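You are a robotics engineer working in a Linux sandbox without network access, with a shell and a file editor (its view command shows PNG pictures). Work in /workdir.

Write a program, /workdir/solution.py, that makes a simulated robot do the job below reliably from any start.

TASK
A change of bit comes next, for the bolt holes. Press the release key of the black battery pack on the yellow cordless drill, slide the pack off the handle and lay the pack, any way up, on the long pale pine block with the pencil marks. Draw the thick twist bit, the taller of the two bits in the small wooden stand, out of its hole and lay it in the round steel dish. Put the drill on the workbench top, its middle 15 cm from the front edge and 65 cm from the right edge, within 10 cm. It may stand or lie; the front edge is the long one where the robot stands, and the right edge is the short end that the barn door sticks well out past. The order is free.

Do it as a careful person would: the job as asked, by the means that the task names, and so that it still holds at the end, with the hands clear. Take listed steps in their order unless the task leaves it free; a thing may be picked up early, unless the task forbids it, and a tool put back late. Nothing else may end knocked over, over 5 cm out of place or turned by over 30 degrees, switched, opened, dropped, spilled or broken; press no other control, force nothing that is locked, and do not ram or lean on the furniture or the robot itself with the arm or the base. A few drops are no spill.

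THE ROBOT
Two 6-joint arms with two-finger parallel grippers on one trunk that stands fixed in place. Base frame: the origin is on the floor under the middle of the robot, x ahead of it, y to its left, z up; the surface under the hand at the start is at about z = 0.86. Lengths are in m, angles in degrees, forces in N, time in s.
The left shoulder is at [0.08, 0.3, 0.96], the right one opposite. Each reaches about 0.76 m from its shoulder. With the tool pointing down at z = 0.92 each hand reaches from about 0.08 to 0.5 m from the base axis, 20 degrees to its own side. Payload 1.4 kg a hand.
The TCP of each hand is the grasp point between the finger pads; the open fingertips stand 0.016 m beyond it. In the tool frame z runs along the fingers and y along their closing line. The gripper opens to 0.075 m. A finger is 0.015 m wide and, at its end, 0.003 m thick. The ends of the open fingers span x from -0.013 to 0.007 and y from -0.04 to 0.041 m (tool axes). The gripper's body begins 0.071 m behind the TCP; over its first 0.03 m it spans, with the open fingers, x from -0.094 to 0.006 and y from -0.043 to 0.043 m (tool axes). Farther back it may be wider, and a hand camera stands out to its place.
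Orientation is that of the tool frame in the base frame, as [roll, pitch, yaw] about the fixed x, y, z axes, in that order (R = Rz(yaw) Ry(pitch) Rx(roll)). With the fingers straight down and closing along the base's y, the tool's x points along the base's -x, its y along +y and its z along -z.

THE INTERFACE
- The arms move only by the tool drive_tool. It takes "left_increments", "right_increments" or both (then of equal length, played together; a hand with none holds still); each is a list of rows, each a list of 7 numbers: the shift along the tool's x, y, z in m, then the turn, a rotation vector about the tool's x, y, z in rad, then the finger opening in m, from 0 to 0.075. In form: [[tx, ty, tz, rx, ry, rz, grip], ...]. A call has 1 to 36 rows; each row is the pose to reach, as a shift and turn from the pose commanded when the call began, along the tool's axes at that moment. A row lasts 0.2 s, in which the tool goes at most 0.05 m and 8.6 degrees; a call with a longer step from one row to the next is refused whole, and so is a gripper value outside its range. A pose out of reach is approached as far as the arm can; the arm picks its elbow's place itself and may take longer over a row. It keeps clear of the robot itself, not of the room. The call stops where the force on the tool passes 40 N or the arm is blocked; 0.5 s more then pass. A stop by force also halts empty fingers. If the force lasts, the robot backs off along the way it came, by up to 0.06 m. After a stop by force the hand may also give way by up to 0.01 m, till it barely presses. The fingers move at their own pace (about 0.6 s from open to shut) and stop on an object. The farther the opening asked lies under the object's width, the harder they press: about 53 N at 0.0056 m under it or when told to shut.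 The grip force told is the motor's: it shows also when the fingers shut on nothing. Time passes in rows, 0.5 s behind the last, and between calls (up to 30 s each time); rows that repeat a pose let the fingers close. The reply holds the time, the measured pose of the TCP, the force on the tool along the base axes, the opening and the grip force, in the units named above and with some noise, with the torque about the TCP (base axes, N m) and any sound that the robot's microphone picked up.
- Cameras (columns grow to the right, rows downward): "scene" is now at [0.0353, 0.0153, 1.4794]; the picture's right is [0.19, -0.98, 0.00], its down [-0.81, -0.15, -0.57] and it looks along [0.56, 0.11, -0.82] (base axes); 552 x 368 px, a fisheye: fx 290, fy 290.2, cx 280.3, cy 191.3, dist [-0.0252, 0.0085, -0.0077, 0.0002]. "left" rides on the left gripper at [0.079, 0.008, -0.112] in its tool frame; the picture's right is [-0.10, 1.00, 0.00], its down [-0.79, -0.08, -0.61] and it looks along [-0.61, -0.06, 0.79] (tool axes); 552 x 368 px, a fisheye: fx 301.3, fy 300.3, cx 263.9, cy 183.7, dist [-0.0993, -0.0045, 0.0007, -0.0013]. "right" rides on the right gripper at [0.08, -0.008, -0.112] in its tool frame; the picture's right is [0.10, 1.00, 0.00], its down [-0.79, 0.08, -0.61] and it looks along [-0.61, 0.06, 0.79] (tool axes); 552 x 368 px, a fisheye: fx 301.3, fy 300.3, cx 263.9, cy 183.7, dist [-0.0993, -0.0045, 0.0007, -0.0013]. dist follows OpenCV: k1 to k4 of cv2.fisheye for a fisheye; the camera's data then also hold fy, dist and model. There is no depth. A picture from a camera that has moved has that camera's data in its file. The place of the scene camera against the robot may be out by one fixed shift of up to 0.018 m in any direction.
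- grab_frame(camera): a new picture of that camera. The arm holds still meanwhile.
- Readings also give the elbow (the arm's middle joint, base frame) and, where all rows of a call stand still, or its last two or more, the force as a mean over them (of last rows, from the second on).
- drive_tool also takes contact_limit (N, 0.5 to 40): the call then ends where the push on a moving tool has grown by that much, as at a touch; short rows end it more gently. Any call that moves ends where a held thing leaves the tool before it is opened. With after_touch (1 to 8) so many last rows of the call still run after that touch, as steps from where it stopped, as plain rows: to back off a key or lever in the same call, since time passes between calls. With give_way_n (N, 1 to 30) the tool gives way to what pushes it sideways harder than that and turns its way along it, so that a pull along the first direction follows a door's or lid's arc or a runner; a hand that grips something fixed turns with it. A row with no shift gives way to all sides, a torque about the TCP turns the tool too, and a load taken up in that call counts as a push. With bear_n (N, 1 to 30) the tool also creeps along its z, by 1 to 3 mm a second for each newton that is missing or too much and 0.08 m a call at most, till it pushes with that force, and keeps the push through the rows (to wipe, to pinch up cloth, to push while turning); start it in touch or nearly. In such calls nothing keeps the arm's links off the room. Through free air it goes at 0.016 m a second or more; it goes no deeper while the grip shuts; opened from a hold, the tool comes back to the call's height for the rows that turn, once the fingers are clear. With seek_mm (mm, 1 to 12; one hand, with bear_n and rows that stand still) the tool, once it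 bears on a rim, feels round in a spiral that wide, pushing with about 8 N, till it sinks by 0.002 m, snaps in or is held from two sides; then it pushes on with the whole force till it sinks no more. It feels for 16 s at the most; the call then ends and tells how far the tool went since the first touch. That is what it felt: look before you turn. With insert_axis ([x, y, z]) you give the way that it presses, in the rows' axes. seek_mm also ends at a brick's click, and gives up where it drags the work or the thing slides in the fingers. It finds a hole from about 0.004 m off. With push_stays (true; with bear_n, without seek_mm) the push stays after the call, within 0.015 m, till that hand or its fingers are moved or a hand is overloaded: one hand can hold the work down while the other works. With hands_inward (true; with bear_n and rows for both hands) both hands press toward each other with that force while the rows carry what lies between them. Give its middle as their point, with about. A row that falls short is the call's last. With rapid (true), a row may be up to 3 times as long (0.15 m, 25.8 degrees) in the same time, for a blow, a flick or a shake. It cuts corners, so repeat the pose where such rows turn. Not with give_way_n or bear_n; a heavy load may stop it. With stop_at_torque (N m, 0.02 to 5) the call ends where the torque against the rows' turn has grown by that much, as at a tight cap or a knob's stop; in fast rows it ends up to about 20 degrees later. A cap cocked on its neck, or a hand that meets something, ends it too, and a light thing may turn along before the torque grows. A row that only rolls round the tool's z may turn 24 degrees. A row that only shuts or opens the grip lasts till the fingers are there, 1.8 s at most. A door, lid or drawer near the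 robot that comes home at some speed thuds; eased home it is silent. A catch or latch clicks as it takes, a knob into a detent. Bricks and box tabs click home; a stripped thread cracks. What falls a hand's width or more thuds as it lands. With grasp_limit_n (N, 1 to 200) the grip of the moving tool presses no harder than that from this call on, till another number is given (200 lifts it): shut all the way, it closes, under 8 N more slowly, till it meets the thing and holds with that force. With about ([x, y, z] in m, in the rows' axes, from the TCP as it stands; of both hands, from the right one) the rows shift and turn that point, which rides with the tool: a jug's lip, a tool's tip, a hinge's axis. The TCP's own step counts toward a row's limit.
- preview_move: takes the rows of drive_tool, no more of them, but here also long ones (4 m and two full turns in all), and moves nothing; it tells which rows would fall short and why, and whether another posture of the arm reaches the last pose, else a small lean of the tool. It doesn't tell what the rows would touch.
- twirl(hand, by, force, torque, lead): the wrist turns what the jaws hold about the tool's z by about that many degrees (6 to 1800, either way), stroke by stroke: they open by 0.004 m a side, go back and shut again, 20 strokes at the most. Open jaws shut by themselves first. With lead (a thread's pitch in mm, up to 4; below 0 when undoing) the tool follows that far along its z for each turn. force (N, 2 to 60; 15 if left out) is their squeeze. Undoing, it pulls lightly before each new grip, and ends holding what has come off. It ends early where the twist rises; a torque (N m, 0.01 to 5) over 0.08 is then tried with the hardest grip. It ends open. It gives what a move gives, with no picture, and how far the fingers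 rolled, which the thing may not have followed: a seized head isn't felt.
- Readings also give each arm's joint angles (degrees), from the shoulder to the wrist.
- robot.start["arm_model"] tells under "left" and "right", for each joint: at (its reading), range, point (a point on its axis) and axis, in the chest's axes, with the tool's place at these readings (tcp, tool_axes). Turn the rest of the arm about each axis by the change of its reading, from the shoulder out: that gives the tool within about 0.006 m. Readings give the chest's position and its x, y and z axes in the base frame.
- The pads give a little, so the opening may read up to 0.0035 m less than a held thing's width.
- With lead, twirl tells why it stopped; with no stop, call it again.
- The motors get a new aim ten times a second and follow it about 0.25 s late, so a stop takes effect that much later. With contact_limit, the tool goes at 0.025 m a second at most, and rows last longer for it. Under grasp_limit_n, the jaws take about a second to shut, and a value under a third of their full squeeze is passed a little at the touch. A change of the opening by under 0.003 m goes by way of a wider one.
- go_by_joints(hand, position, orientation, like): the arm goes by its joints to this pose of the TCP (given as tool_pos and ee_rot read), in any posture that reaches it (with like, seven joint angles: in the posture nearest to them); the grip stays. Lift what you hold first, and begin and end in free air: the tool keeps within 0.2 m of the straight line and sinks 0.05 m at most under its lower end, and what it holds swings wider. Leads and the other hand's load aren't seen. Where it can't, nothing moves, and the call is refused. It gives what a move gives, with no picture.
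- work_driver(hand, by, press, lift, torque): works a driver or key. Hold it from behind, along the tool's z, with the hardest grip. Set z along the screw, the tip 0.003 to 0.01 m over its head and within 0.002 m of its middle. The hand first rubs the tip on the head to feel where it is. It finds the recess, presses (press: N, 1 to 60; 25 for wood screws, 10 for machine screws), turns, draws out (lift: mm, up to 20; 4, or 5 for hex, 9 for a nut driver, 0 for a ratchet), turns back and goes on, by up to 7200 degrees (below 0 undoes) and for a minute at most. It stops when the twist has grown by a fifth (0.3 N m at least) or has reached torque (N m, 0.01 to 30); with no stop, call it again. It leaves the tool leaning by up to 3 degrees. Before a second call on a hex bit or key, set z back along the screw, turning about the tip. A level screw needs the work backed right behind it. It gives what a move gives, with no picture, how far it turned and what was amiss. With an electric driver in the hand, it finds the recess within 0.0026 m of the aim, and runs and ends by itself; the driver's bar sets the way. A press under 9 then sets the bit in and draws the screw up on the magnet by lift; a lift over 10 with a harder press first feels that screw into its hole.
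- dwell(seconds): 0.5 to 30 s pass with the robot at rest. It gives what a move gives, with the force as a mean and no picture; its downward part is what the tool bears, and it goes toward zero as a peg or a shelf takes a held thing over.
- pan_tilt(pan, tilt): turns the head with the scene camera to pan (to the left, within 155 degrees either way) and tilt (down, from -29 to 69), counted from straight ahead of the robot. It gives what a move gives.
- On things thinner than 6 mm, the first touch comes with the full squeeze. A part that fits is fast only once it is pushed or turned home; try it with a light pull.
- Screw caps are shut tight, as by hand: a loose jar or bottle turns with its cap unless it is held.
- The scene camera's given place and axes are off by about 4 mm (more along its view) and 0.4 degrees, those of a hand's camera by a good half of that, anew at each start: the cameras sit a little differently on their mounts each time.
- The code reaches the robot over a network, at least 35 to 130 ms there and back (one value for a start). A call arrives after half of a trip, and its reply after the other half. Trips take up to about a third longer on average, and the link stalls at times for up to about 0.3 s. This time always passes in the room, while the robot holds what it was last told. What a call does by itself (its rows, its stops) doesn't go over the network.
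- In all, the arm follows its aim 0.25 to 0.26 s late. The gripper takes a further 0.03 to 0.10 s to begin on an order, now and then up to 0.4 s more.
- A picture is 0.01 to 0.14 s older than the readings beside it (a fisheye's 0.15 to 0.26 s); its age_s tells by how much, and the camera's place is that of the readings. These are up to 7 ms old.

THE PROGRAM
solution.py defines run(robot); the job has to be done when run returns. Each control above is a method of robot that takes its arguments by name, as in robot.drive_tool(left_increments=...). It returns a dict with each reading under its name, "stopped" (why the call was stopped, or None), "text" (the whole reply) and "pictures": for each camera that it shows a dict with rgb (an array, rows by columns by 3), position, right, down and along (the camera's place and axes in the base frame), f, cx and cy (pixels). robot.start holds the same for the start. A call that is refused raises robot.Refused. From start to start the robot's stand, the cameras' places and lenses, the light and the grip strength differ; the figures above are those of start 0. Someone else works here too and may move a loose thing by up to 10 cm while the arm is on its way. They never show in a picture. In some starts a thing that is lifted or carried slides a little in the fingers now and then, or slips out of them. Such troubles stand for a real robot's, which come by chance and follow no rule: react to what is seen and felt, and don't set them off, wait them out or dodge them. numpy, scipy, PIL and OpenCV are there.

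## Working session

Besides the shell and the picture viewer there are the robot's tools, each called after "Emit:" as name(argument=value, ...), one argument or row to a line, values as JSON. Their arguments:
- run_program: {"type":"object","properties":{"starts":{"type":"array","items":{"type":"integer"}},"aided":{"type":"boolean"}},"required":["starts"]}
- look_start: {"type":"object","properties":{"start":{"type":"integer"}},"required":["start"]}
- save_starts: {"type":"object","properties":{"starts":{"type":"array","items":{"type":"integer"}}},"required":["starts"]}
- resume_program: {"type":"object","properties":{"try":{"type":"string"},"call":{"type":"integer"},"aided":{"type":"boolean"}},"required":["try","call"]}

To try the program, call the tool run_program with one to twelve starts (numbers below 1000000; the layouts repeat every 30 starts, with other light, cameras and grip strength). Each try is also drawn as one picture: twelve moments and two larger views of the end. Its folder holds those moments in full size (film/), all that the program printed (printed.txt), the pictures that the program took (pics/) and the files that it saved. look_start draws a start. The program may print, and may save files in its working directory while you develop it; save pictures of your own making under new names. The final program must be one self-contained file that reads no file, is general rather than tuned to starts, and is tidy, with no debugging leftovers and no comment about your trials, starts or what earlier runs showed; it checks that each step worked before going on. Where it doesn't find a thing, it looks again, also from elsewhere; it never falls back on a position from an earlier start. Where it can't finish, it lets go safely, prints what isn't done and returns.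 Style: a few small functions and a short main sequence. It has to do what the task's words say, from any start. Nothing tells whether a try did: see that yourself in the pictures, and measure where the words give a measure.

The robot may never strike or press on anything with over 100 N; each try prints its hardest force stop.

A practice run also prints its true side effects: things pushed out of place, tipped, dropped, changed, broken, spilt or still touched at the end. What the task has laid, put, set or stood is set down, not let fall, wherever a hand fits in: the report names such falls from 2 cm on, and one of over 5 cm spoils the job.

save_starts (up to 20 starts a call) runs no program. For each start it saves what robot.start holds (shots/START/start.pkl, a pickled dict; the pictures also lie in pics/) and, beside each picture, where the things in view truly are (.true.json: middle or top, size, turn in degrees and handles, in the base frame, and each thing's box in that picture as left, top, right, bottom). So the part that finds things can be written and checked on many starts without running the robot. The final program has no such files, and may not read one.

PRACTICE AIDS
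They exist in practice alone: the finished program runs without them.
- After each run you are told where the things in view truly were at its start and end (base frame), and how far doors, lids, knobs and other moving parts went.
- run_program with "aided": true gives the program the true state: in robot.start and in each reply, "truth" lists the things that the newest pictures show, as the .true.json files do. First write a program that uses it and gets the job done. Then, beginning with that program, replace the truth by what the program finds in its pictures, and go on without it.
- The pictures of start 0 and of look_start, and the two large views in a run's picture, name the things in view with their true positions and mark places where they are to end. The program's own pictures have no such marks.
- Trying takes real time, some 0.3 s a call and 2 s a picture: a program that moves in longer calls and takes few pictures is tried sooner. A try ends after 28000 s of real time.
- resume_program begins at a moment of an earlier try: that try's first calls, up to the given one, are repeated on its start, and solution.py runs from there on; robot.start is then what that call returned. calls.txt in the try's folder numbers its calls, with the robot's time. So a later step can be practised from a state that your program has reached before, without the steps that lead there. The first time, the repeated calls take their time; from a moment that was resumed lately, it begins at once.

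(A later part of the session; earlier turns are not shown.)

```bash
cd /workdir && sed -n 1,480p solution.py
```

```text
"""Takes the pack off the cordless drill, lays the thick bit in the dish and puts the drill in its place.

Things are found by fitting simple solid models to the edges in the pictures: the scene camera tells
where they are, and the hand's camera tells where the hand truly is against them. The arms are soft,
so loads and pushes are made by aiming beyond the pose that is wanted.
"""
import collections
import functools
import itertools
import operator

import cv2
import numpy as np
from scipy.spatial import ConvexHull
from scipy.spatial.transform import Rotation

BENCH_Z = 0.86
X, Y, Z = np.eye(3)
norm, inv = np.linalg.norm, np.linalg.inv
score_of = operator.itemgetter(0)
rng = np.random.default_rng(0)


class Trouble(Exception):
    """A step did not work out; it may be tried again after a new look."""


# ---------------------------------------------------------------- poses (4 x 4 matrices)

def unit(v):
    return v / (norm(v, axis=-1, keepdims=True) + 1e-12)


def shift(offset):
    pose = np.eye(4)
    pose[:3, 3] = offset
    return pose


def spin(vector):
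    pose = np.eye(4)
    pose[:3, :3] = cv2.Rodrigues(np.asarray(vector, float))[0]
    return pose


def turn(axis, degrees):
    return spin(axis * np.radians(degrees))


def backed(pose, by):
    return pose @ shift(-by * Z)


def place(pose, points):
    return np.asarray(points) @ pose[:3, :3].T + pose[:3, 3]


def nudge(pose, step):
    """The pose shifted by step[:3] and turned about its own origin by step[3:], in base axes."""
    moved = spin(step[3:]) @ pose
    moved[:3, 3] = pose[:3, 3] + step[:3]
    return moved


def step_between(start, end):
    rotation = Rotation.from_matrix(end[:3, :3] @ start[:3, :3].T)
    return np.r_[end[:3, 3] - start[:3, 3], rotation.as_rotvec()]


def distance(start, end):
    return norm(end[:3, 3] - start[:3, 3])


def slant(pose):
    """The angle between the upright and the nearest of the pose's axes."""
    return np.arccos(min(np.abs(pose[2, :3]).max(), 1))


# ---------------------------------------------------------------- shapes of the things

COLOURS = ("yellow", "dark", "steel", "wood", "pale", "shade", "new", "any")


class Solid:
    """A convex piece of one colour; one that lies inside a vessel shows only through the vessel's mouth."""

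    def __init__(self, corners, colour, mouth=None):
        self.corners, self.colour, self.mouth = np.array(corners, float), colour, mouth
        self.middle = self.corners.mean(0)
        hull = ConvexHull(self.corners)
        self.faces = hull.equations
        self.planes = np.unique(self.faces.round(5), axis=0)
        self.edges = np.array([(ends[k - 1], ends[k - 2], face, others[k])
                               for face, (ends, others) in enumerate(zip(hull.simplices, hull.neighbors))
                               for k in range(3) if others[k] > face])

    def rim(self, eye, spacing):
        """Points on the outline as seen from eye, and their outward normals."""
        facing = self.faces @ np.r_[eye, 1] > 0
        edges = self.edges[facing[self.edges[:, 2]] != facing[self.edges[:, 3]]]
        starts = self.corners[edges[:, 0]]
        runs = self.corners[edges[:, 1]] - starts
        lengths = norm(runs, axis=1)
        marks = np.arange(spacing / 2, lengths.sum() - 1e-9, spacing)
        which = np.searchsorted(lengths.cumsum(), marks)
        points = starts[which] + unit(runs[which]) * (lengths.cumsum()[which] - marks)[:, None]
        normals = unit(np.cross(runs[which], points - eye))
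        return points, normals * np.sign(((points - self.middle) * normals).sum(1))[:, None]

    def entry(self, eye, points):
        """Where the sight lines enter, as a share of the way to their points (inf for a miss)."""
        slopes = (points - eye) @ self.planes[:, :3].T + 1e-12
        shares = -(self.planes @ np.r_[eye, 1]) / slopes
        enter = np.where(slopes < 0, shares, -np.inf).max(1)
        leave = np.where(slopes > 0, shares, np.inf).min(1)
        return np.where((enter < leave) & (leave > 0), enter, np.inf)

    def gap(self, points):
        return (points @ self.planes[:, :3].T + self.planes[:, 3]).max(-1)


def box(xs, ys, zs, colour, bevel=0.0):
    corners = np.array(list(itertools.product(xs, ys, zs)))
    inward = bevel * np.sign(corners.mean(0) - corners)
    return Solid(np.unique(np.vstack([corners + inward * (1 - axis) for axis in (X, Y, Z)]), axis=0), colour)


RING = [(np.cos(a), np.sin(a)) for a in np.arange(20) * np.pi / 10]


def turned(profile, colour, y=0.0, mouth=None):
    """A round piece about an upright axis; the profile lists (height, radius)."""
    return Solid([(r * c, y + r * s, z) for z, r in profile for c, s in RING], colour, mouth)


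def oval_bar(stations):
    """A bar along y; each station is (y, z, half width, half height)."""
    return Solid([(a * c, y, z + b * s) for y, z, a, b in stations for c, s in RING], "dark")


# In the drill's frame y runs from the head to the pack and z toward the chuck,
# which is also the way that the pack slides off.
HEAD_Y = -0.072
DRILL_MIDDLE = np.array([0, 0, 0.058])
HANDLE = np.array([(-0.038, 0.046, 0.016, 0.023), (-0.01, 0.045, 0.018, 0.024),
                   (0.055, 0.031, 0.019, 0.025), (0.087, 0.03, 0.018, 0.024)])
DRILL = [
    turned([(0.017, 0.03), (0.092, 0.031)], "yellow", HEAD_Y),                 # motor
    turned([(0, 0.023), (0.008, 0.029), (0.017, 0.03)], "dark", HEAD_Y),       # end cap
    turned([(0.092, 0.029), (0.12, 0.026)], "steel", HEAD_Y),                  # gearbox
    turned([(0.12, 0.026), (0.144, 0.025)], "dark", HEAD_Y),                   # collar
    turned([(0.15, 0.021), (0.187, 0.021), (0.204, 0.013)], "dark", HEAD_Y),   # chuck
    turned([(0.204, 0.005), (0.245, 0.005)], "steel", HEAD_Y),                 # bit in the chuck
    turned([(0.244, 0.0175), (0.259, 0.0175)], "steel", HEAD_Y),
    box((-0.014, 0.014), (-0.047, -0.027), (0.068, 0.096), "yellow", 0.003),   # lamp
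    box((-0.007, 0.007), (-0.027, -0.002), (0.06, 0.084), "dark"),             # trigger
    *(oval_bar(HANDLE[k:k + 2]) for k in range(len(HANDLE) - 1)),
    box((-0.035, 0.035), (0.085, 0.106), (0.003, 0.097), "dark", 0.003),       # foot
]
PACK = [
    box((-0.037, 0.037), (-0.022, 0.022), (-0.0565, 0.0565), "dark", 0.002),
    box((-0.013, 0.013), (-0.03, -0.021), (0.0375, 0.0545), "dark"),           # release key
    box((-0.021, 0.021), (-0.03, -0.021), (-0.052, 0.021), "dark"),            # tongue
]
PACK_SEAT = shift([0, 0.127, 0.0655])
SEATED_PACK = [Solid(place(PACK_SEAT, solid.corners), "dark") for solid in PACK]
BLOCK_HEIGHT = 0.038
BLOCK = [box((-0.135, 0.135), (-0.0445, 0.0445), (0, BLOCK_HEIGHT), "pale")]
BIT = [turned([(-0.065, 0.0048), (0.065, 0.0048)], "new")]
BIT_SEAT = shift([0, 0.048, 0.073])
STAND = [
    box((-0.03, 0.03), (-0.075, 0.075), (0.033, 0.034), "pale"),
    box((-0.03, 0.03), (-0.075, 0.075), (0, 0.033), "wood"),
    turned([(0.034, 0.002), (0.103, 0.002)], "any"),                           # the thin bit
    turned([(0.034, 0.006), (0.0345, 0.006)], "shade", -0.048),                # the empty hole
]
SEATED_BIT = [turned([(0.034, 0.0048), (0.138, 0.0048)], "any", BIT_SEAT[1, 3])]
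DISH_MOUTH = turned([(0.04, 0.0705), (0.0405, 0.0705)], "steel")
DISH = [
    DISH_MOUTH,
    turned([(0.002, 0.0545), (0.003, 0.0545)], "steel", mouth=DISH_MOUTH),     # floor
    turned([(0.039, 0.075), (0.04, 0.075)], "any"),                            # rim
    turned([(0, 0.056), (0.039, 0.072)], "shade"),
]
# The bench's origin is the front right corner of its top.
BENCH_LENGTH, BENCH_THICKNESS = 1.9, 0.06
BENCH = [
    box((0, 0.6), (0, BENCH_LENGTH), (-0.001, 0), "wood"),
    box((0, 0.6), (0, BENCH_LENGTH), (-BENCH_THICKNESS, -0.001), "shade"),
]


FINGER = np.array([(0.009, 0, 0.015), (0.009, 0.003, 0.015), (-0.007, 0, 0.018), (-0.007, 0.003, 0.018),
                   (0.01, 0, -0.07), (0.008, 0.025, -0.07), (0.008, 0.025, -0.056),
                   (-0.08, 0, -0.07), (-0.08, 0.02, -0.07)])


def hand_hulls(opening):
    """The corners of the two fingers and of the gripper's body, in the tool frame."""
    body = np.array(list(itertools.product((-0.097, 0.008), (-0.048, 0.048), (-0.11, -0.062))))
    return [(FINGER + Y * opening / 2) * [1, side, 1] for side in (1, -1)] + [body]


FINGER_BALLS = np.array([(0.003, 0.002, 0.012, 0.004), (-0.008, 0.002, 0.012, 0.004), (0.002, 0.004, -0.003, 0.005),
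                         (-0.014, 0.004, -0.003, 0.005), (0.002, 0.005, -0.018, 0.006), (-0.027, 0.005, -0.018, 0.006),
                         (0, 0.009, -0.035, 0.009), (-0.038, 0.009, -0.035, 0.009), (-0.004, 0.013, -0.058, 0.013),
                         (-0.03, 0.012, -0.058, 0.012), (-0.06, 0.011, -0.06, 0.011), (-0.087, 0.011, -0.066, 0.011)])
BODY_BALLS = np.array([(x, y, -0.072, 0.011)
                       for x in (-0.002, -0.03, -0.06, -0.087) for y in (-0.036, -0.012, 0.012, 0.036)]
                      + [(-0.044, 0, -0.11, 0.035), (-0.044, 0, -0.165, 0.04)]
                      + [(0.083, 0, -0.118, 0.018), (0.05, 0, -0.125, 0.008), (0.02, 0, -0.125, 0.008)])


def hand_balls(opening):
    """Balls (x, y, z, radius) in the tool frame that fill the fingers, the gripper's body and its camera."""
    finger = FINGER_BALLS + [0, opening / 2, 0, 0]
    return np.vstack([finger, finger * [1, -1, 1, 1], BODY_BALLS])


def outline(solids, eye, spacing):
    """The visible borders of a shape: points, outward normals, and the number of each one's solid."""
    found = []
    for number, solid in enumerate(solids):
        points, normals = solid.rim(eye, spacing)
        seen = np.ones(len(points), bool)
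        for other in solids:
            if solid.mouth is not None:
                seen = np.isfinite(solid.mouth.entry(eye, points))
            elif other.colour != solid.colour:
                seen &= other.entry(eye, points - 0.0003 * normals) > 1 - 0.001 / norm(solid.middle - eye)
            elif other is not solid and other.mouth is None:
                seen &= np.isinf(other.entry(eye, points + 0.0015 * normals))
        found.append((points[seen], normals[seen], np.full(seen.sum(), number)))
    return [np.concatenate(column) for column in zip(*found)]


class Thing:
    """A shape with its pose, the turns about the upright that look different, and the ways in which it can rest."""

    def __init__(self, name, solids, yaws=(0,), rests=(np.eye(4),), proof=0.29):
        self.name, self.solids, self.yaws, self.rests, self.pose = name, solids, yaws, rests, None
        self.proof = proof                # the support that a hand's picture has to give to its outline

    def corners(self, pose):
        return place(pose, np.vstack([solid.corners for solid in self.solids]))

    def resting(self, rest, spot):
        """The pose in which the thing, turned as rest, stands with its first solid over the spot."""
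        return shift(spot - np.r_[place(rest, self.solids[0].middle)[:2], self.corners(rest)[:, 2].min()]) @ rest

    def gap(self, points):
        """About how far these points of the room are from the thing."""
        local = place(inv(self.pose), points)
        return np.min([solid.gap(local) for solid in self.solids], axis=0)

    def is_under(self, points):
        """Whether these points lie over the thing's first solid, by 1 cm or more."""
        first = self.solids[0]
        sides = ConvexHull(place(self.pose, first.corners)[:, :2]).equations
        return (points[..., :2] @ sides[:, :2].T + sides[:, 2]).max(-1) < -0.01

    def borders(self, pose, eye):
        """Outline points and normals in the base frame, some six pixels apart."""
        local = place(inv(pose), eye)
        points, normals, _ = outline(self.solids, local, 0.02 * norm(local - self.solids[0].middle))
        return place(pose, points), normals @ pose[:3, :3].T


class Part(Thing):
    """A thing that starts seated in a host, where the given solids show of it, and is to end at the given level."""

    def __init__(self, name, solids, yaws, rests, host, showing, level, play):
        super().__init__(name, solids, yaws, rests)
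        self.host, self.level, self.play = host, level, play
        self.bare_host, self.showing = host.solids, Thing(name, showing)
        self.last_pose = None             # where it was last seen or let go, once a hand has had it
        self.laid = False                 # whether a hand set it down there
        self.far_view = None              # the view in which it was last looked for
        self.set_seated(True)

    def set_seated(self, seated):
        self.seated = seated
        self.host.solids = self.bare_host + (self.showing.solids if seated else [])


# ---------------------------------------------------------------- pictures

FIXED = np.zeros(6)                                  # a play is the spread of the nudges that a pose may need
ON_BENCH = np.array([0.004, 0.004, 0, 0, 0, 0.03])
HAND_PLAY = np.array([0.01, 0.01, 0.01, 0.045, 0.045, 0.045])
LOOSE_PLAY = np.array([0.008, 0.008, 0.008, 0.12, 0.12, 0.12])
ROD_PLAY = np.array([0.008, 0.008, 0.014, 0.12, 0.12, 0])
NO_EVIDENCE = 0.27                                   # the support that speaks neither for nor against an outline


class View:
    """One picture with its camera, prepared for matching outlines."""

    DIRECTIONS = 12

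    def __init__(self, picture, play=FIXED, earlier=None):
        self.picture, self.play, self.earlier, self.maps = picture, play, earlier, {}
        self.camera = shift(picture["position"])
        self.camera[:3, :3] = np.column_stack([picture["right"], picture["down"], picture["along"]])
        self.tones = cv2.GaussianBlur(np.log(picture["rgb"].astype(np.float32) + 20), (0, 0), 0.9)
        across, down = cv2.Sobel(self.tones, -1, 1, 0), cv2.Sobel(self.tones, -1, 0, 1)
        slopes = np.dstack([(across ** 2 - down ** 2).sum(2), 2 * (across * down).sum(2)])
        self.slopes = cv2.GaussianBlur(slopes, (0, 0), 0.6)
        self.grain = np.median(norm(self.slopes, axis=2))
        rows, columns = np.indices(self.tones.shape[:2])
        self.hidden = (np.hypot(columns - picture["cx"], rows - picture["cy"]) > 0.95 * picture["f"]).astype(np.uint8)
        self.hidden[[0, 1, -2, -1]] = self.hidden[:, [0, 1, -2, -1]] = 1

    def against(self, earlier):
        """A copy of this view that tells what is new since the earlier one."""
        view = View(self.picture, self.play, earlier)
        view.camera, view.hidden = self.camera, self.hidden.copy()
        return view

    def project(self, points, camera=None):
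        """The pixels of points, through the fisheye lens."""
        local = place(inv(self.camera if camera is None else camera), points).astype(np.float32)
        aside = np.hypot(local[..., 0], local[..., 1]) + 1e-9
        angle = np.arctan2(aside, local[..., 2])
        lens = self.picture
        radius = angle * np.polyval(np.float32([*lens["dist"][::-1], 1]), np.minimum(angle, 1.4) ** 2)
        scale, centre = np.float32([lens["f"], lens["fy"]]), np.float32([lens["cx"], lens["cy"]])
        return local[..., :2] * (radius / aside)[..., None] * scale + centre

    def index(self, pixels):
        height, width = self.hidden.shape
        return (np.clip(pixels[..., 1] + 0.5, 0, height - 1).astype(int),
                np.clip(pixels[..., 0] + 0.5, 0, width - 1).astype(int))

    def seen_steeply(self, spots):
        return spots[unit(self.camera[:3, 3] - spots)[:, 2] > 0.47]

    def hide(self, corners):
        """Leaves out what a convex body with these corners covers."""
        pixels = self.project((corners[:, None] + corners[None]).reshape(-1, 3) / 2)
        hull = cv2.convexHull(pixels.round().astype(np.int32))
        cv2.fillConvexPoly(self.hidden, hull, 1)
        cv2.polylines(self.hidden, [hull], True, 1, 9)

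    def hide_balls(self, balls):
        """Leaves out what these balls cover, with some room to spare."""
        ranges = norm(balls[:, :3] - self.camera[:3, 3], axis=1)
        radii = self.picture["f"] * np.arcsin(np.minimum((1.2 * balls[:, 3] + 0.006) / ranges, 1))
        for pixel, radius in zip(self.project(balls[:, :3]), radii):
            cv2.circle(self.hidden, (int(pixel[0]), int(pixel[1])), int(radius), 1, -1)

    def facing(self, points, normals, camera=None):
        """The angles in the picture of an outline's normals."""
        way = self.project(points + 0.002 * normals, camera) - self.project(points, camera)
        return np.arctan2(way[..., 1], way[..., 0])

    def contrast(self, slopes, angle):
        """How strong an edge is, in units of the grain, counting only one that faces this angle."""
        size = norm(slopes, axis=-1) + 1e-9
        agreement = (slopes[..., 0] * np.cos(2 * angle) + slopes[..., 1] * np.sin(2 * angle)) / size
        return np.sqrt(size / self.grain), np.maximum(agreement, 0) ** 3

    def edge_maps(self, reach):
        """For each direction, how near (0 to 1) each pixel is to an edge, out to reach pixels."""
        disc = cv2.getStructuringElement(cv2.MORPH_ELLIPSE, (reach + 1, reach + 1))
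        for k in range(self.DIRECTIONS):
            size, agreement = self.contrast(self.slopes, k * np.pi / self.DIRECTIONS)
            near = cv2.GaussianBlur(cv2.dilate(np.float32(agreement * size / (size + 5)), disc), (0, 0), 0.5 * reach)
            yield np.where(self.hidden, near.mean(), near)

    def match(self, points, angles, reach):
        """The mean nearness to edges for each of many placings of one outline."""
        if reach not in self.maps:
            self.maps[reach] = np.array(list(self.edge_maps(reach)))
        direction = np.round(angles * self.DIRECTIONS / np.pi).astype(int) % self.DIRECTIONS
        return self.maps[reach][(direction, *self.index(self.project(points)))].mean(-1)

    def nearest_edges(self, camera, points, normals, reach):
        """For outline points: how many pixels outward the likeliest edge lies, and how sure (0 to 1) it is."""
        steps = np.linspace(-3 * reach, 3 * reach, int(max(6 * reach, 20)) + 1)
        pixel = norm(points - camera[:3, 3], axis=1, keepdims=True) / self.picture["f"]
        lines = self.project(points[:, None] + (normals * pixel)[:, None] * steps[:, None], camera)
        slopes = cv2.remap(self.slopes, lines, None, cv2.INTER_CUBIC)
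        size, agreement = self.contrast(slopes, self.facing(points, normals, camera)[:, None])
        peak = (size >= np.roll(size, 1, 1)) & (size > np.roll(size, -1, 1)) & (self.hidden[self.index(lines)] == 0)
        weight = peak * agreement * size ** 2 / (size ** 2 + 9) * np.exp(-0.5 * (steps / reach) ** 2)
        return steps[weight.argmax(1)], weight.max(1)

    def in_sight(self, thing, pose, camera):
        points, normals = thing.borders(pose, camera[:3, 3])
        seen = self.hidden[self.index(self.project(points, camera))] == 0
        return points[seen], normals[seen]

    def support(self, thing, pose, camera):
        """The share of the thing's outline that the picture confirms."""
        points, normals = thing.borders(pose, camera[:3, 3])
        if not len(points):
            return 0.0
        hidden = self.hidden[self.index(self.project(points, camera))]
        return np.where(hidden, NO_EVIDENCE, self.nearest_edges(camera, points, normals, 2)[1]).mean()

    def bench_tone(self):
        index = self.index(self.project(grid((0.25, 0.9), (-0.6, 0.6), BENCH_Z)))
        tones = self.tones[index][self.hidden[index] == 0]
        warmth = tones[:, 0] - tones[:, 2]
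        return np.median(tones[warmth >= np.median(warmth)], axis=0)

    def colours(self):
        """How well (0 to 1) each pixel suits each of COLOURS, judged against the bench's own colour."""
        relative = self.tones - self.bench_tone()
        bright, warm = relative.mean(2), relative[..., 0] - relative[..., 2]
        nearby = cv2.medianBlur(np.uint8(np.clip(100 + 100 * bright, 0, 255)), 51) / 100 - 1
        grey = ramp(warm, -0.15, -0.35)
        suits = {"yellow": ramp(warm, 0.05, 0.3), "dark": grey * ramp(bright, -0.1, -0.4), "steel": grey,
                 "wood": 1 - grey, "pale": (1 - grey) * ramp(bright - nearby, 0, 0.25), "any": 0.5,
                 "shade": ramp(bright, 0.1, -0.2), "new": grey if self.earlier is None else self.new_steel()}
        return np.array([np.where(self.hidden, 0.3, suits[colour]) for colour in COLOURS])

    def new_steel(self):
        """Where wood has turned grey since the earlier picture, or something grey has changed."""
        spots, former = grid((0.2, 1), (-0.8, 0.7), BENCH_Z, 0.0015), self.tones.copy()
        former[self.index(self.project(spots))] = self.earlier.tones[self.earlier.index(self.earlier.project(spots))]
        warmth, change = former[..., 0] - former[..., 2], self.tones - former
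        was_grey = warmth < np.quantile(warmth, 0.85) - 0.25
        return ramp(np.where(was_grey, np.abs(change.mean(2)), change[..., 2] - change[..., 0]), 0.08, 0.2)

    def fullness(self, thing, pose):
        """How long the thing looks, as a share of its length when seen from the side."""
        corners, sight = thing.corners(pose), unit(pose[:3, 3] - self.camera[:3, 3])
        spans = corners[:, None] - corners[None]
        return norm(np.cross(spans, sight), axis=2).max() / norm(spans, axis=2).max()

    def roughness(self, points):
        """How strong the edges are at these points, in units of the grain."""
        return np.sqrt(norm(self.slopes[self.index(self.project(points))], axis=-1) / self.grain)

    def tint(self, inner, colours, camera=None):
        return self.colours[(colours, *self.index(self.project(inner, camera)))].mean(-1)

    def likeness(self, thing, pose, camera):
        """How well the thing's outline and its colours suit the picture."""
        return self.support(thing, pose, camera) + 0.5 * self.tint(*sketch(self, thing, pose)[2:], camera)


def ramp(values, none, full):
    return np.clip((values - none) / (full - none), 0, 1)


def pixel_rates(view, camera, points, normals, pivot):
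    """How many pixels outward outline points go for each part of a nudge about the pivot."""
    scale = view.picture["f"] / norm(points - camera[:3, 3], axis=1, keepdims=True)
    return np.hstack([normals, np.cross(points - pivot[:3, 3], normals)]) * scale


def align(view, mount, guesses, reaches, start=0):
    """Fits the camera and things to the picture's edges, looking less and less far (reaches, in pixels) for them.

    The camera rides on the pose mount, which may be off by the view's play; guesses lists (thing, pose, play).
    Gives the mount's nudge, the camera and the things' poses.
    """
    spreads = np.concatenate([view.play] + [guess[2] for guess in guesses])
    steps = np.zeros((len(guesses) + 1, 6))
    steps[0] = start
    for reach in (*reaches, None):
        true_mount = nudge(mount, steps[0])
        camera = true_mount @ inv(mount) @ view.camera
        poses = [nudge(guess[1], step) for guess, step in zip(guesses, steps[1:])]
        if reach is None:
            return steps[0], camera, poses
        matrix, pull = np.eye(len(spreads)), -steps.ravel() / np.maximum(spreads, 1e-9)
        for k, (guess, pose) in enumerate(zip(guesses, poses), 1):
            points, normals = view.in_sight(guess[0], pose, camera)
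            if len(points):
                offsets, weights = view.nearest_edges(camera, points, normals, reach)
                rates = np.zeros((len(points), len(spreads)))
                rates[:, :6] = -pixel_rates(view, camera, points, normals, true_mount)
                rates[:, 6 * k:6 * k + 6] = pixel_rates(view, camera, points, normals, pose)
                weighted = (rates * spreads).T * weights / reach ** 2
                matrix += weighted @ (rates * spreads)
```

```bash
cd /workdir && sed -n 480,950p solution.py
```

```text
                matrix += weighted @ (rates * spreads)
                pull += weighted @ offsets
        steps += (np.linalg.solve(matrix, pull) * spreads).reshape(-1, 6)


def evolve(rate, play):
    """Searches widely for the nudge that rate(nudges, reach) scores highest."""
    tries = rng.normal(size=(3000, 6))
    for reach in [10] * 6 + [4] * 6:
        scores = rate(tries * play, reach) - 0.001 * (tries ** 2).sum(1)
        fittest = tries[np.argsort(-scores)[:70]]
        a, b, c = fittest[rng.integers(len(fittest), size=(3, 400))]
        tries = np.vstack([fittest, a + rng.uniform(0.1, 0.7, (400, 1)) * (b - c)])
    return fittest[0] * play


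def nudged(points, pivot, steps):
    """The points after each of many nudges about the pivot."""
    return (points - pivot[:3, 3]) @ Rotation.from_rotvec(-steps[:, 3:]).as_matrix() + pivot[:3, 3] + steps[:, None, :3]


def locate(view, mount, things):
    """Aligns a hand's camera, which may be well off, with things whose places are roughly known."""
    borders = [thing.borders(thing.pose, view.camera[:3, 3]) for thing in things]
    points, normals = (np.vstack(column) for column in zip(*borders))
    angles = view.facing(points, normals)
    rough = -evolve(lambda steps, reach: view.match(nudged(points, mount, steps), angles, reach), view.play)
    return align(view, mount, [(thing, thing.pose, ON_BENCH) for thing in things], np.geomspace(6, 1.3, 10), rough)


def refit(near, far, part, play):
    """The pose, resting at the same level as its known one, at which a part best suits a near and a far picture."""
    def in_base(steps):
        steps = (steps.reshape(-1, 2, 3) @ part.pose[:3, :3].T).reshape(-1, 6)
        steps[:, 2] += corners[:, 2].min() - nudged(corners, part.pose, steps)[..., 2].min(1)
        return steps

    def rate(view, drawing, steps, reach):
        points, normals, inner, colours = drawing
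        return (view.match(nudged(points, part.pose, in_base(steps)), view.facing(points, normals), reach)
                + 0.5 * view.tint(nudged(inner, part.pose, in_base(steps)), colours))

    corners, close, distant = part.corners(part.pose), sketch(near, part, part.pose), sketch(far, part, part.pose)
    step = evolve(lambda steps, reach: rate(near, close, steps, reach) + 0.5 * rate(far, distant, steps, 3), play)
    guess = part, nudge(part.pose, in_base(step)[0]), 0.3 * LOOSE_PLAY
    return align(near, near.camera, [guess], np.geomspace(4, 1.3, 6))[2][0]


def sketch(view, thing, pose):
    """A coarse outline in the base frame: points, normals, a point inside each, and the colour that is due there."""
    eye = place(inv(pose), view.camera[:3, 3])
    points, normals, numbers = outline(thing.solids, eye, 0.06 * np.ptp(thing.corners(np.eye(4)), axis=0).max())
    inner = 0.7 * points + 0.3 * np.array([solid.middle for solid in thing.solids])[numbers]
    colours = np.array([COLOURS.index(solid.colour) for solid in thing.solids])[numbers]
    return place(pose, points), normals @ pose[:3, :3].T, place(pose, inner), colours


def best_placing(view, thing, rest, spots, reach):
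    """The score and pose of the thing, turned as rest, on the spot where it fits best."""
    pose = thing.resting(rest, spots.mean(0))
    points, normals, inner, colours = sketch(view, thing, pose)
    moves = (spots - spots.mean(0))[:, None]
    scores = view.match(points + moves, view.facing(points, normals), reach) + 0.5 * view.tint(inner + moves, colours)
    return scores.max(), shift(moves[scores.argmax(), 0]) @ pose


def search(view, thing, rest, spots, yaws):
    """The likeness and pose of the thing where it fits best on the spots, resting as rest."""
    away, first = norm(spots.mean(0) - view.camera[:3, 3]), thing.solids[0]
    reach = int(np.clip(1.5 / away, 2, 8))
    likely = cv2.dilate(cv2.blur(view.colours[COLOURS.index(first.colour)], (3, 3)), np.ones((7, 7))) > 0.28
    spots = spots[likely[view.index(view.project(spots + place(thing.resting(rest, 0 * Z), first.middle)))]]
    patches = np.floor(spots / [0.3 * away, 0.3 * away, 0.01]) @ [1e4, 1e2, 1]
    rough = [best_placing(view, thing, turn(Z, yaw) @ rest, spots[patches == patch], reach)
             for patch in np.unique(patches) for yaw in yaws]
    polished = [polish(view, thing, pose, reach + 1) for _, pose in sorted(rough, key=score_of, reverse=True)[:6]]
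    return max(polished, key=score_of, default=(0.0, None))


def polish(view, thing, pose, reach):
    """The likeness and pose of the thing, once it is drawn to the edges within reach pixels."""
    _, camera, (pose,) = align(view, view.camera, [(thing, pose, 5 * ON_BENCH)], np.geomspace(reach, 1.3, reach + 2))
    return view.likeness(thing, pose, camera), pose


def search_nearby(view, thing):
    """The likeness and pose of the thing at its known place, or at one nearby where it fits clearly better."""
    rest = shift(-thing.pose[:3, 3]) @ thing.pose
    spots = grid((-0.12, 0.125), (-0.12, 0.125), 0)
    spots = spots[norm(spots, axis=1) < 0.125] + thing.pose[:3, 3] - thing.resting(rest, 0 * Z)[:3, 3]
    here = polish(view, thing, thing.pose, 3)
    elsewhere = search(view, thing, rest, spots, range(-40, 41, 10) if len(thing.yaws) > 1 else [0])
    return elsewhere if score_of(elsewhere) > score_of(here) + 0.06 else here


def find(view, thing, spots, enough=0.5):
    """Sets the thing's pose from the picture, looking first near its last place; tells whether it was found."""
    found = [(enough, None)] + ([] if thing.pose is None else [search_nearby(view, thing)])
    for rest in thing.rests:
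        if max(map(score_of, found)) < enough + 0.14:
            likeness, pose = search(view, thing, rest, spots, thing.yaws)
            if pose is not None and view.support(thing, pose, view.camera) > NO_EVIDENCE:
                found.append((likeness - 0.1 * (rest is not thing.rests[0] or thing.pose is not None), pose))
    thing.pose = max(found, key=score_of)[1]
    return thing.pose is not None


def track(view, thing):
    """Follows the thing if it is seen to have been moved; tells whether it has."""
    likeness, pose = search_nearby(view, thing)
    if distance(pose, thing.pose) > 0.02 and likeness > max(view.likeness(thing, thing.pose, view.camera) + 0.12, 0.55):
        thing.pose = pose
    return thing.pose is pose


def grid(xs, ys, z, spacing=0.01):
    return np.stack(np.meshgrid(np.arange(*xs, spacing), np.arange(*ys, spacing), z), -1).reshape(-1, 3)


# ---------------------------------------------------------------- one arm

DOWN = turn(Y, 180)                                  # the fingers straight down, the camera toward the robot
WIDE = 0.075                                         # the fingers' full opening
FULL_SQUEEZE = 0.008                                 # so far under a thing's width, the fingers press their hardest
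NO_FORCE = np.zeros(3)
STIFFNESS = np.array([80, 80, 80, 30, 10, 10])       # of the joints, N m per radian
MOST_TRIM = np.array([0.02, 0.025, 0.025, 0.05, 0.04, 0.04])


def lean_of(vector, heading):
    return np.arctan2(vector @ heading, vector[2])


class Linkage:
    """The geometry of one arm."""

    def __init__(self, model, chest):
        points = np.array(model["point"]) + chest
        tool = shift(np.array(model["tcp"]) + chest)
        tool[:3, :3] = np.array(model["tool_axes"]).T
        wrist = points[6] + tool[:3, 2] * ((points[5] - points[6]) @ tool[:3, 2])
        self.foot = np.r_[points[0, :2], points[1, 2]]
        self.lengths = norm(np.diff([self.foot, points[1], points[3], points[4], wrist], axis=0), axis=1)
        self.wrist = place(inv(tool), wrist)
        self.limits = np.radians(model["range"])[[0, 1, 3, 4, 5, 6]]
        self.limits[1:4] += (self.joints(tool)[1:4] - np.radians(model["at"])[[1, 3, 4]])[:, None]
        self.limits[4] -= np.pi / 2
        self.limits[2, 0] = np.radians(8)

    def joints(self, pose):
        offset, upper, fore, last = self.lengths
        wrist, along = place(pose, self.wrist), pose[:3, 2]
        heading = unit((wrist - self.foot) * [1, 1, 0])
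        side = np.array([-heading[1], heading[0], 0])
        link = unit(along - side * (along @ side))
        span = wrist - last * link - self.foot - offset * heading
        stretch = (span @ span - upper ** 2 - fore ** 2) / (2 * upper * fore)
        elbow = np.arccos(np.clip(stretch, -1, 1)) - max(0, stretch - 1)
        shoulder = lean_of(span, heading) - np.arctan2(fore * np.sin(elbow), upper + fore * np.cos(elbow))
        pitch = (lean_of(link, heading) - shoulder - elbow + np.pi) % (2 * np.pi) - np.pi
        across = np.cross(link, side)
        yaw, roll = np.arcsin(np.clip(along @ side, -1, 1)), np.arctan2(across @ pose[:3, 1], -across @ pose[:3, 0])
        return np.array([np.arctan2(heading[1], heading[0]), shoulder, elbow, pitch, yaw, roll])

    def frames(self, joints):
        """The tool's pose, and a point and the axis of each joint."""
        frame, points, axes = shift(self.foot), [], []
        reaches = self.lengths[:, None] * [X, Z, Z, Z]
        for angle, axis, reach in zip(joints, (Z, Y, Y, Y, -X, Z), (*reaches, 0 * Z, -self.wrist)):
            points.append(frame[:3, 3])
            axes.append(frame[:3, :3] @ axis)
            frame = frame @ spin(axis * angle) @ shift(reach)
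        return frame, np.array(points), np.array(axes)

    def levers(self, joints):
        """Each joint's torque for a unit force at the tool, along x, y and z."""
        pose, points, axes = self.frames(joints)
        return np.cross(axes, pose[:3, 3] - points)

    def margin(self, joints):
        """Degrees to the nearest end of a joint's range, or mm to the arm's full stretch if that is less."""
        stretch = 1000 * self.lengths[1:3].sum() * (1 - np.cos(joints[2] / 2))
        return min(stretch, np.degrees(np.minimum(joints - self.limits[:, 0], self.limits[:, 1] - joints).min()))


class Arm:
    """Moves one hand to true poses, pushing or bearing with a given force."""

    def __init__(self, robot, side):
        self.robot, self.side, self.reply, self.partner = robot, side, robot.start, None
        self.linkage = Linkage(robot.start["arm_model"][side], np.array(robot.start["chest position"]))
        outward = np.sign(self.linkage.foot[1])
        self.parking = shift([0.2, 0.5 * outward, BENCH_Z + 0.2]) @ turn(Z, 50 * outward) @ turn(Y, -30) @ DOWN
        self.lookout = shift([0.42, 0.5 * outward, BENCH_Z + 0.31]) @ turn(Y, -50) @ DOWN @ turn(Z, 48 * outward)
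        self.command = self.goal = self.read_pose()
        self.error = np.zeros(6)          # the nudge from the pose as read to the true one
        self.trim = np.zeros(6)           # joint angles added to the aim, against friction and sag
        self.force = NO_FORCE
        self.grip = self.gape = WIDE      # the opening asked for now, and the one for coming and going
        self.held, self.hold = None, None    # the thing in the hand, and its pose in the tool frame

    def read_pose(self):
        pose = shift(self.reply[self.side + "_tool_pos"])
        pose[:3, :3] = Rotation.from_euler("xyz", self.reply[self.side + "_ee_rot"], degrees=True).as_matrix()
        return pose

    @property
    def pose(self):
        return nudge(self.read_pose(), self.error)

    @property
    def opening(self):
        return self.reply[self.side + "_opening"]

    @property
    def is_empty(self):
        return self.opening < self.grip + 0.002

    @property
    def bulk(self):
        return self.balls(self.pose, self.opening)

    def set_error(self, error):
        self.goal, self.error = nudge(nudge(self.goal, -self.error), error), error

    def joints(self, pose):
        return self.linkage.joints(nudge(pose, -self.error))

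    def aim(self, pose, force):
        """The joint angles to ask for, so that the hand comes to the pose while it exerts the force."""
        joints = self.joints(pose)
        return joints + self.linkage.levers(joints) @ force / STIFFNESS if any(force) else joints

    def margin(self, pose, force=NO_FORCE):
        return min(self.linkage.margin(self.joints(pose)), self.linkage.margin(self.aim(pose, force)))

    def check_reach(self, *poses):
        if min(map(self.margin, poses)) < -3:
            raise Trouble(f"a pose is out of the {self.side} hand's reach")

    def before(self, pose, by):
        """The pose by m short of this one, on a way that bends toward the robot as far as the arm's reach asks."""
        side = unit(np.cross(pose[:3, 3] - self.linkage.foot, Z))
        for lean in np.linspace(0, 4 * by, 5):
            backed_pose = backed(nudge(pose, np.r_[0, 0, 0, lean * side]), by)
            if self.margin(backed_pose) > 8:
                return backed_pose
        return backed(pose, by)

    def give(self, direction):
        """How far the hand yields along the direction, in m per N."""
        return ((self.linkage.levers(self.joints(self.goal)) @ direction) ** 2 / STIFFNESS).sum()

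    def balls(self, pose, opening):
        """Balls that fill the hand and the arm."""
        hand = hand_balls(opening)
        _, points, axes = self.linkage.frames(self.joints(pose))
        links = np.vstack([np.linspace(points[1], points[2], 5, endpoint=False), np.linspace(points[2], points[3], 6)])
        motor = np.r_[points[4] + 0.055 * axes[4], 0.038]
        return np.vstack([np.c_[place(pose, hand[:, :3]), hand[:, 3]], motor, np.c_[links, [0.045] * len(links)]])

    def by_joints(self, poses):
        """The way through the poses on which each joint turns evenly."""
        stops = [self.joints(pose) for pose in poses]
        legs = [np.linspace(a, b, int(np.ceil(np.abs((b - a) * [1, 1, 1, 0.5, 0.5, 0.5]).max() / 0.06)), endpoint=False)
                for a, b in zip(stops, stops[1:])]
        return [nudge(self.linkage.frames(joints)[0], self.error) for joints in np.vstack(legs)] + [poses[-1]]

    def drive(self, commands, pace):
        """Sends the commanded poses, with steps of pace m or less between them."""
        path = [self.command]
        for command in commands:
            start, step = path[-1], step_between(path[-1], command)
            count = int(max(norm(step[:3]) / pace, norm(step[3:]) / min(0.14, 4 * pace))) + 1
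            path += [nudge(start, step * k / count) for k in range(1, count + 1)]
        path.append(path[-1])
        for first in range(1, len(path), 36):
            part, back = path[first:first + 36], inv(self.command)
            rows = [[*map(float, step_between(np.eye(4), back @ pose)), float(self.grip)] for pose in part]
            self.reply = self.robot.drive_tool(**{self.side + "_increments": rows})
            self.command = part[-1]
            self.check_move()

    def check_move(self):
        if self.reply["stopped"]:
            for arm in (self, self.partner):
                arm.restart(self.reply)
            raise Trouble(self.reply["stopped"])
        if "out of reach" in self.reply["text"]:
            self.restart(self.reply)
            raise Trouble(f"a pose was out of the {self.side} hand's reach")
        if self.held is not None and self.is_empty:
            raise Trouble(f"the {self.side} hand lost the {self.held.name}")

    def restart(self, reply):
        """Goes on from the measured pose, as the robot does after a stop."""
        self.reply, self.trim, self.force = reply, np.zeros(6), NO_FORCE
        self.command, self.goal = self.read_pose(), self.pose

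    def follow(self, poses, force=None, pace=0.04):
        """Goes through the poses, while the force changes evenly to the new one."""
        forces = np.linspace(self.force, self.force if force is None else force, len(poses) + 1)[1:]
        low, high = self.linkage.limits.T
        aims = [np.clip(self.aim(pose, push) + self.trim, low + 0.02, high - 0.02) for pose, push in zip(poses, forces)]
        self.goal, self.force = poses[-1], forces[-1]
        self.drive([self.linkage.frames(joints)[0] for joints in aims], pace)

    def line(self, pose, force=None, pace=0.015):
        self.follow(straight(self.goal, pose, 0.9 * pace), force, pace)

    def settle(self, tolerance=0.003, most=0.015):
        """Takes out what friction and sag have left between the hand and its goal."""
        for _ in range(3):
            miss = step_between(self.pose, self.goal)
            if norm(miss[:3]) < tolerance and norm(miss[3:]) < 15 * tolerance:
                return
            lag = self.joints(self.goal) - self.joints(self.pose)
            self.trim = np.clip(self.trim + 0.8 * lag, -MOST_TRIM, MOST_TRIM)
            self.line(self.goal)
        if distance(self.pose, self.goal) > most:
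            raise Trouble(f"the {self.side} hand did not get to its goal")

    def strain(self, direction, lead):
        """Aims lead m farther along the direction; what the hand cannot follow becomes force."""
        self.line(self.goal, self.force + direction * lead / self.give(direction), pace=0.006)
        gone = (self.pose - self.goal)[:3, 3] @ direction
        self.force = self.force - direction * gone / self.give(direction)
        self.goal = shift(direction * gone) @ self.goal

    def relax(self):
        """Takes the tension out of the arm, so that it does not spring when the fingers open."""
        self.trim = np.zeros(6)
        for _ in range(3):
            before = self.pose
            self.follow([before], NO_FORCE, pace=0.012)
            if distance(before, self.pose) < 0.002:
                return

    def take_up(self, thing, hold):
        self.held, self.hold, thing.laid = thing, hold, False

    def give_up(self):
        """Notes where the held thing leaves the hand, and whether it was held to the end."""
        if self.held is not None:
            self.held.pose = self.held.last_pose = self.pose @ self.hold
            self.held.laid, self.held = not self.is_empty, None

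        self.grip = opening
        self.drive([self.command], 0.01)

    def rest(self):
        self.reply = self.robot.dwell(seconds=0.5)


def straight(start, end, spacing):
    step = step_between(start, end)
    count = int(max(norm(step[:3]), 0.25 * norm(step[3:])) / spacing) + 1
    return [nudge(start, step * k / count) for k in range(1, count + 1)]


# ---------------------------------------------------------------- the workplace

CLUTTER_HEIGHT = 0.02


class Shop:
    """Both arms and what is known about the things on the bench."""

    def __init__(self, robot):
        self.robot = robot
        self.left, self.right = self.arms = Arm(robot, "left"), Arm(robot, "right")
        self.left.partner, self.right.partner = self.right, self.left
        self.first_view = self.last_view = self.empty_dish = None
        self.bench = Thing("bench", BENCH, range(-20, 21, 2))
        self.block = Thing("pine block", BLOCK, range(0, 180, 10))
        self.drill = Thing("drill", DRILL, range(0, 360, 12), [turn(X, -1), turn(X, -90), turn(Y, 90), turn(Y, -90)])
        self.dish = Thing("dish", DISH, proof=0.38)
        self.stand = Thing("bit stand", STAND, range(0, 360, 12), proof=0.36)
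        leans = [turn(axis, angle) for axis in (X, Y) for angle in range(-75, 91, 15)]
        self.pack = Part("pack", PACK, range(0, 180, 12), leans, self.drill, SEATED_PACK, BLOCK_HEIGHT, LOOSE_PLAY)
        leans = [turn(X, 90 + angle) for angle in (0, 10, -10, 20, -20, 35, -35, 55, -55)]
        self.bit = Part("thick bit", BIT, range(0, 180, 5), leans, self.stand, SEATED_BIT, 0.028, ROD_PLAY)
        self.things = (self.block, self.drill, self.dish, self.stand, self.pack, self.bit)

    def standing(self):
        """The things whose place is known and that no hand holds."""
        held = [arm.held for arm in self.arms]
        return [thing for thing in self.things if thing.pose is not None and thing not in held]

    def gaps(self, balls, crowd=None):
        """How far each ball is from the bench, the things, and the balls of the crowd."""
        centres = balls[..., :3]
        gaps = [thing.gap(centres) for thing in self.standing()] + [centres[..., 2] - BENCH_Z]
        if crowd is not None:
            gaps.append((norm(centres[..., None, :] - crowd[:, :3], axis=-1) - crowd[:, 3]).min(-1) - 0.01)
        return np.min(gaps, axis=0) - balls[..., 3]

    def merit(self, arm, poses, opening, force=NO_FORCE, crowd=None):
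        """How good a run of poses is for the arm, in mm of room; -inf if it is out of reach."""
        margin = np.inf
        for pose in poses:
            margin = min(margin, arm.margin(pose, force))
            if margin < 3:
                return -np.inf
        balls = np.array([arm.balls(pose, opening) for pose in poses])
        wanted = np.where(balls[0, :, 3] < 0.01, 0.005, 0.025)
        return 0.5 * min(margin, 25) - 1000 * norm(np.maximum(wanted - self.gaps(balls, crowd).min(0), 0), 3)

    def travel(self, arm, pose, pace=0.04):
        """Takes the hand to the pose by the joints, over or round whatever is in the way."""
        arm.check_reach(pose)
        crowd = arm.partner.bulk
        load, room = (np.zeros((0, 3)), 0.06) if arm.held is None else (arm.held.corners(arm.hold), 0.03)

        def gates(end):
            poses = [shift(up * Z) @ backed(end, back) for up in (0, 0.07, 0.16) for back in (0, 0.08)]
            return [end] + [gate for gate in poses[1:] if arm.margin(gate, arm.force) > 3]

        def cost(route):
            balls = np.array([np.vstack([arm.balls(on_way, arm.opening), np.c_[place(on_way, load), 0 * load[:, 0]]])
                              for on_way in route])
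            gaps = np.minimum(self.gaps(balls, crowd), balls[..., 2] - balls[..., 3] - BENCH_Z - CLUTTER_HEIGHT)
            wanted = [np.minimum(room, gaps[k] + 0.2 * norm((balls - balls[k])[..., :3], axis=2)) for k in (0, -1)]
            return len(route) + 1000 * np.maximum(np.minimum(*wanted) - gaps, 0).max()

        routes = [arm.by_joints([arm.goal, first, last, pose]) for first in gates(arm.goal) for last in gates(pose)]
        cheapest = (np.inf, None)
        for route in sorted(routes, key=len):
            if len(route) < cheapest[0]:
                cheapest = min(cheapest, (cost(route), route), key=score_of)
        arm.follow(cheapest[1], pace=pace)

    def is_parked(self, arm):
        return distance(arm.goal, arm.parking) < 0.05

    def park(self, arm):
        """Takes the hand out of the scene camera's way."""
        if not self.is_parked(arm):
            arm.trim = np.zeros(6)
            self.travel(arm, arm.parking)
            arm.set_error(0.5 * arm.error)

    def scene_view(self):
        view = View(self.robot.grab_frame(camera="scene")["pictures"]["scene"])
        for arm in self.arms:
            view.hide_balls(arm.bulk)
            if arm.held is not None:
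                view.hide(arm.held.corners(arm.pose @ arm.hold))
        return view

    def hand_view(self, arm, play=HAND_PLAY):
        arm.rest()
        view = View(self.robot.grab_frame(camera=arm.side)["pictures"][arm.side], play)
        view.camera = arm.pose @ inv(arm.read_pose()) @ view.camera
        for corners in hand_hulls(arm.opening):
            view.hide(place(arm.pose, corners))
        if arm.held is not None:
            view.hide(arm.held.corners(arm.pose @ arm.hold))
        view.hide_balls(arm.partner.bulk)
        return view

    def bench_spots(self, spacing=0.01, border=0.015):
        return place(self.bench.pose, grid((border, 0.48), (2 * border, 1.2), 0, spacing))

    def spots_for(self, thing, room=0.005):
        """The spots of the bench that have this much room from its edges and from the other things."""
        spots = self.bench_spots(border=room + 0.01)
        for other in self.standing():
            if other is not thing:
                spots = spots[other.gap(spots + 0.02 * Z) > room]
```

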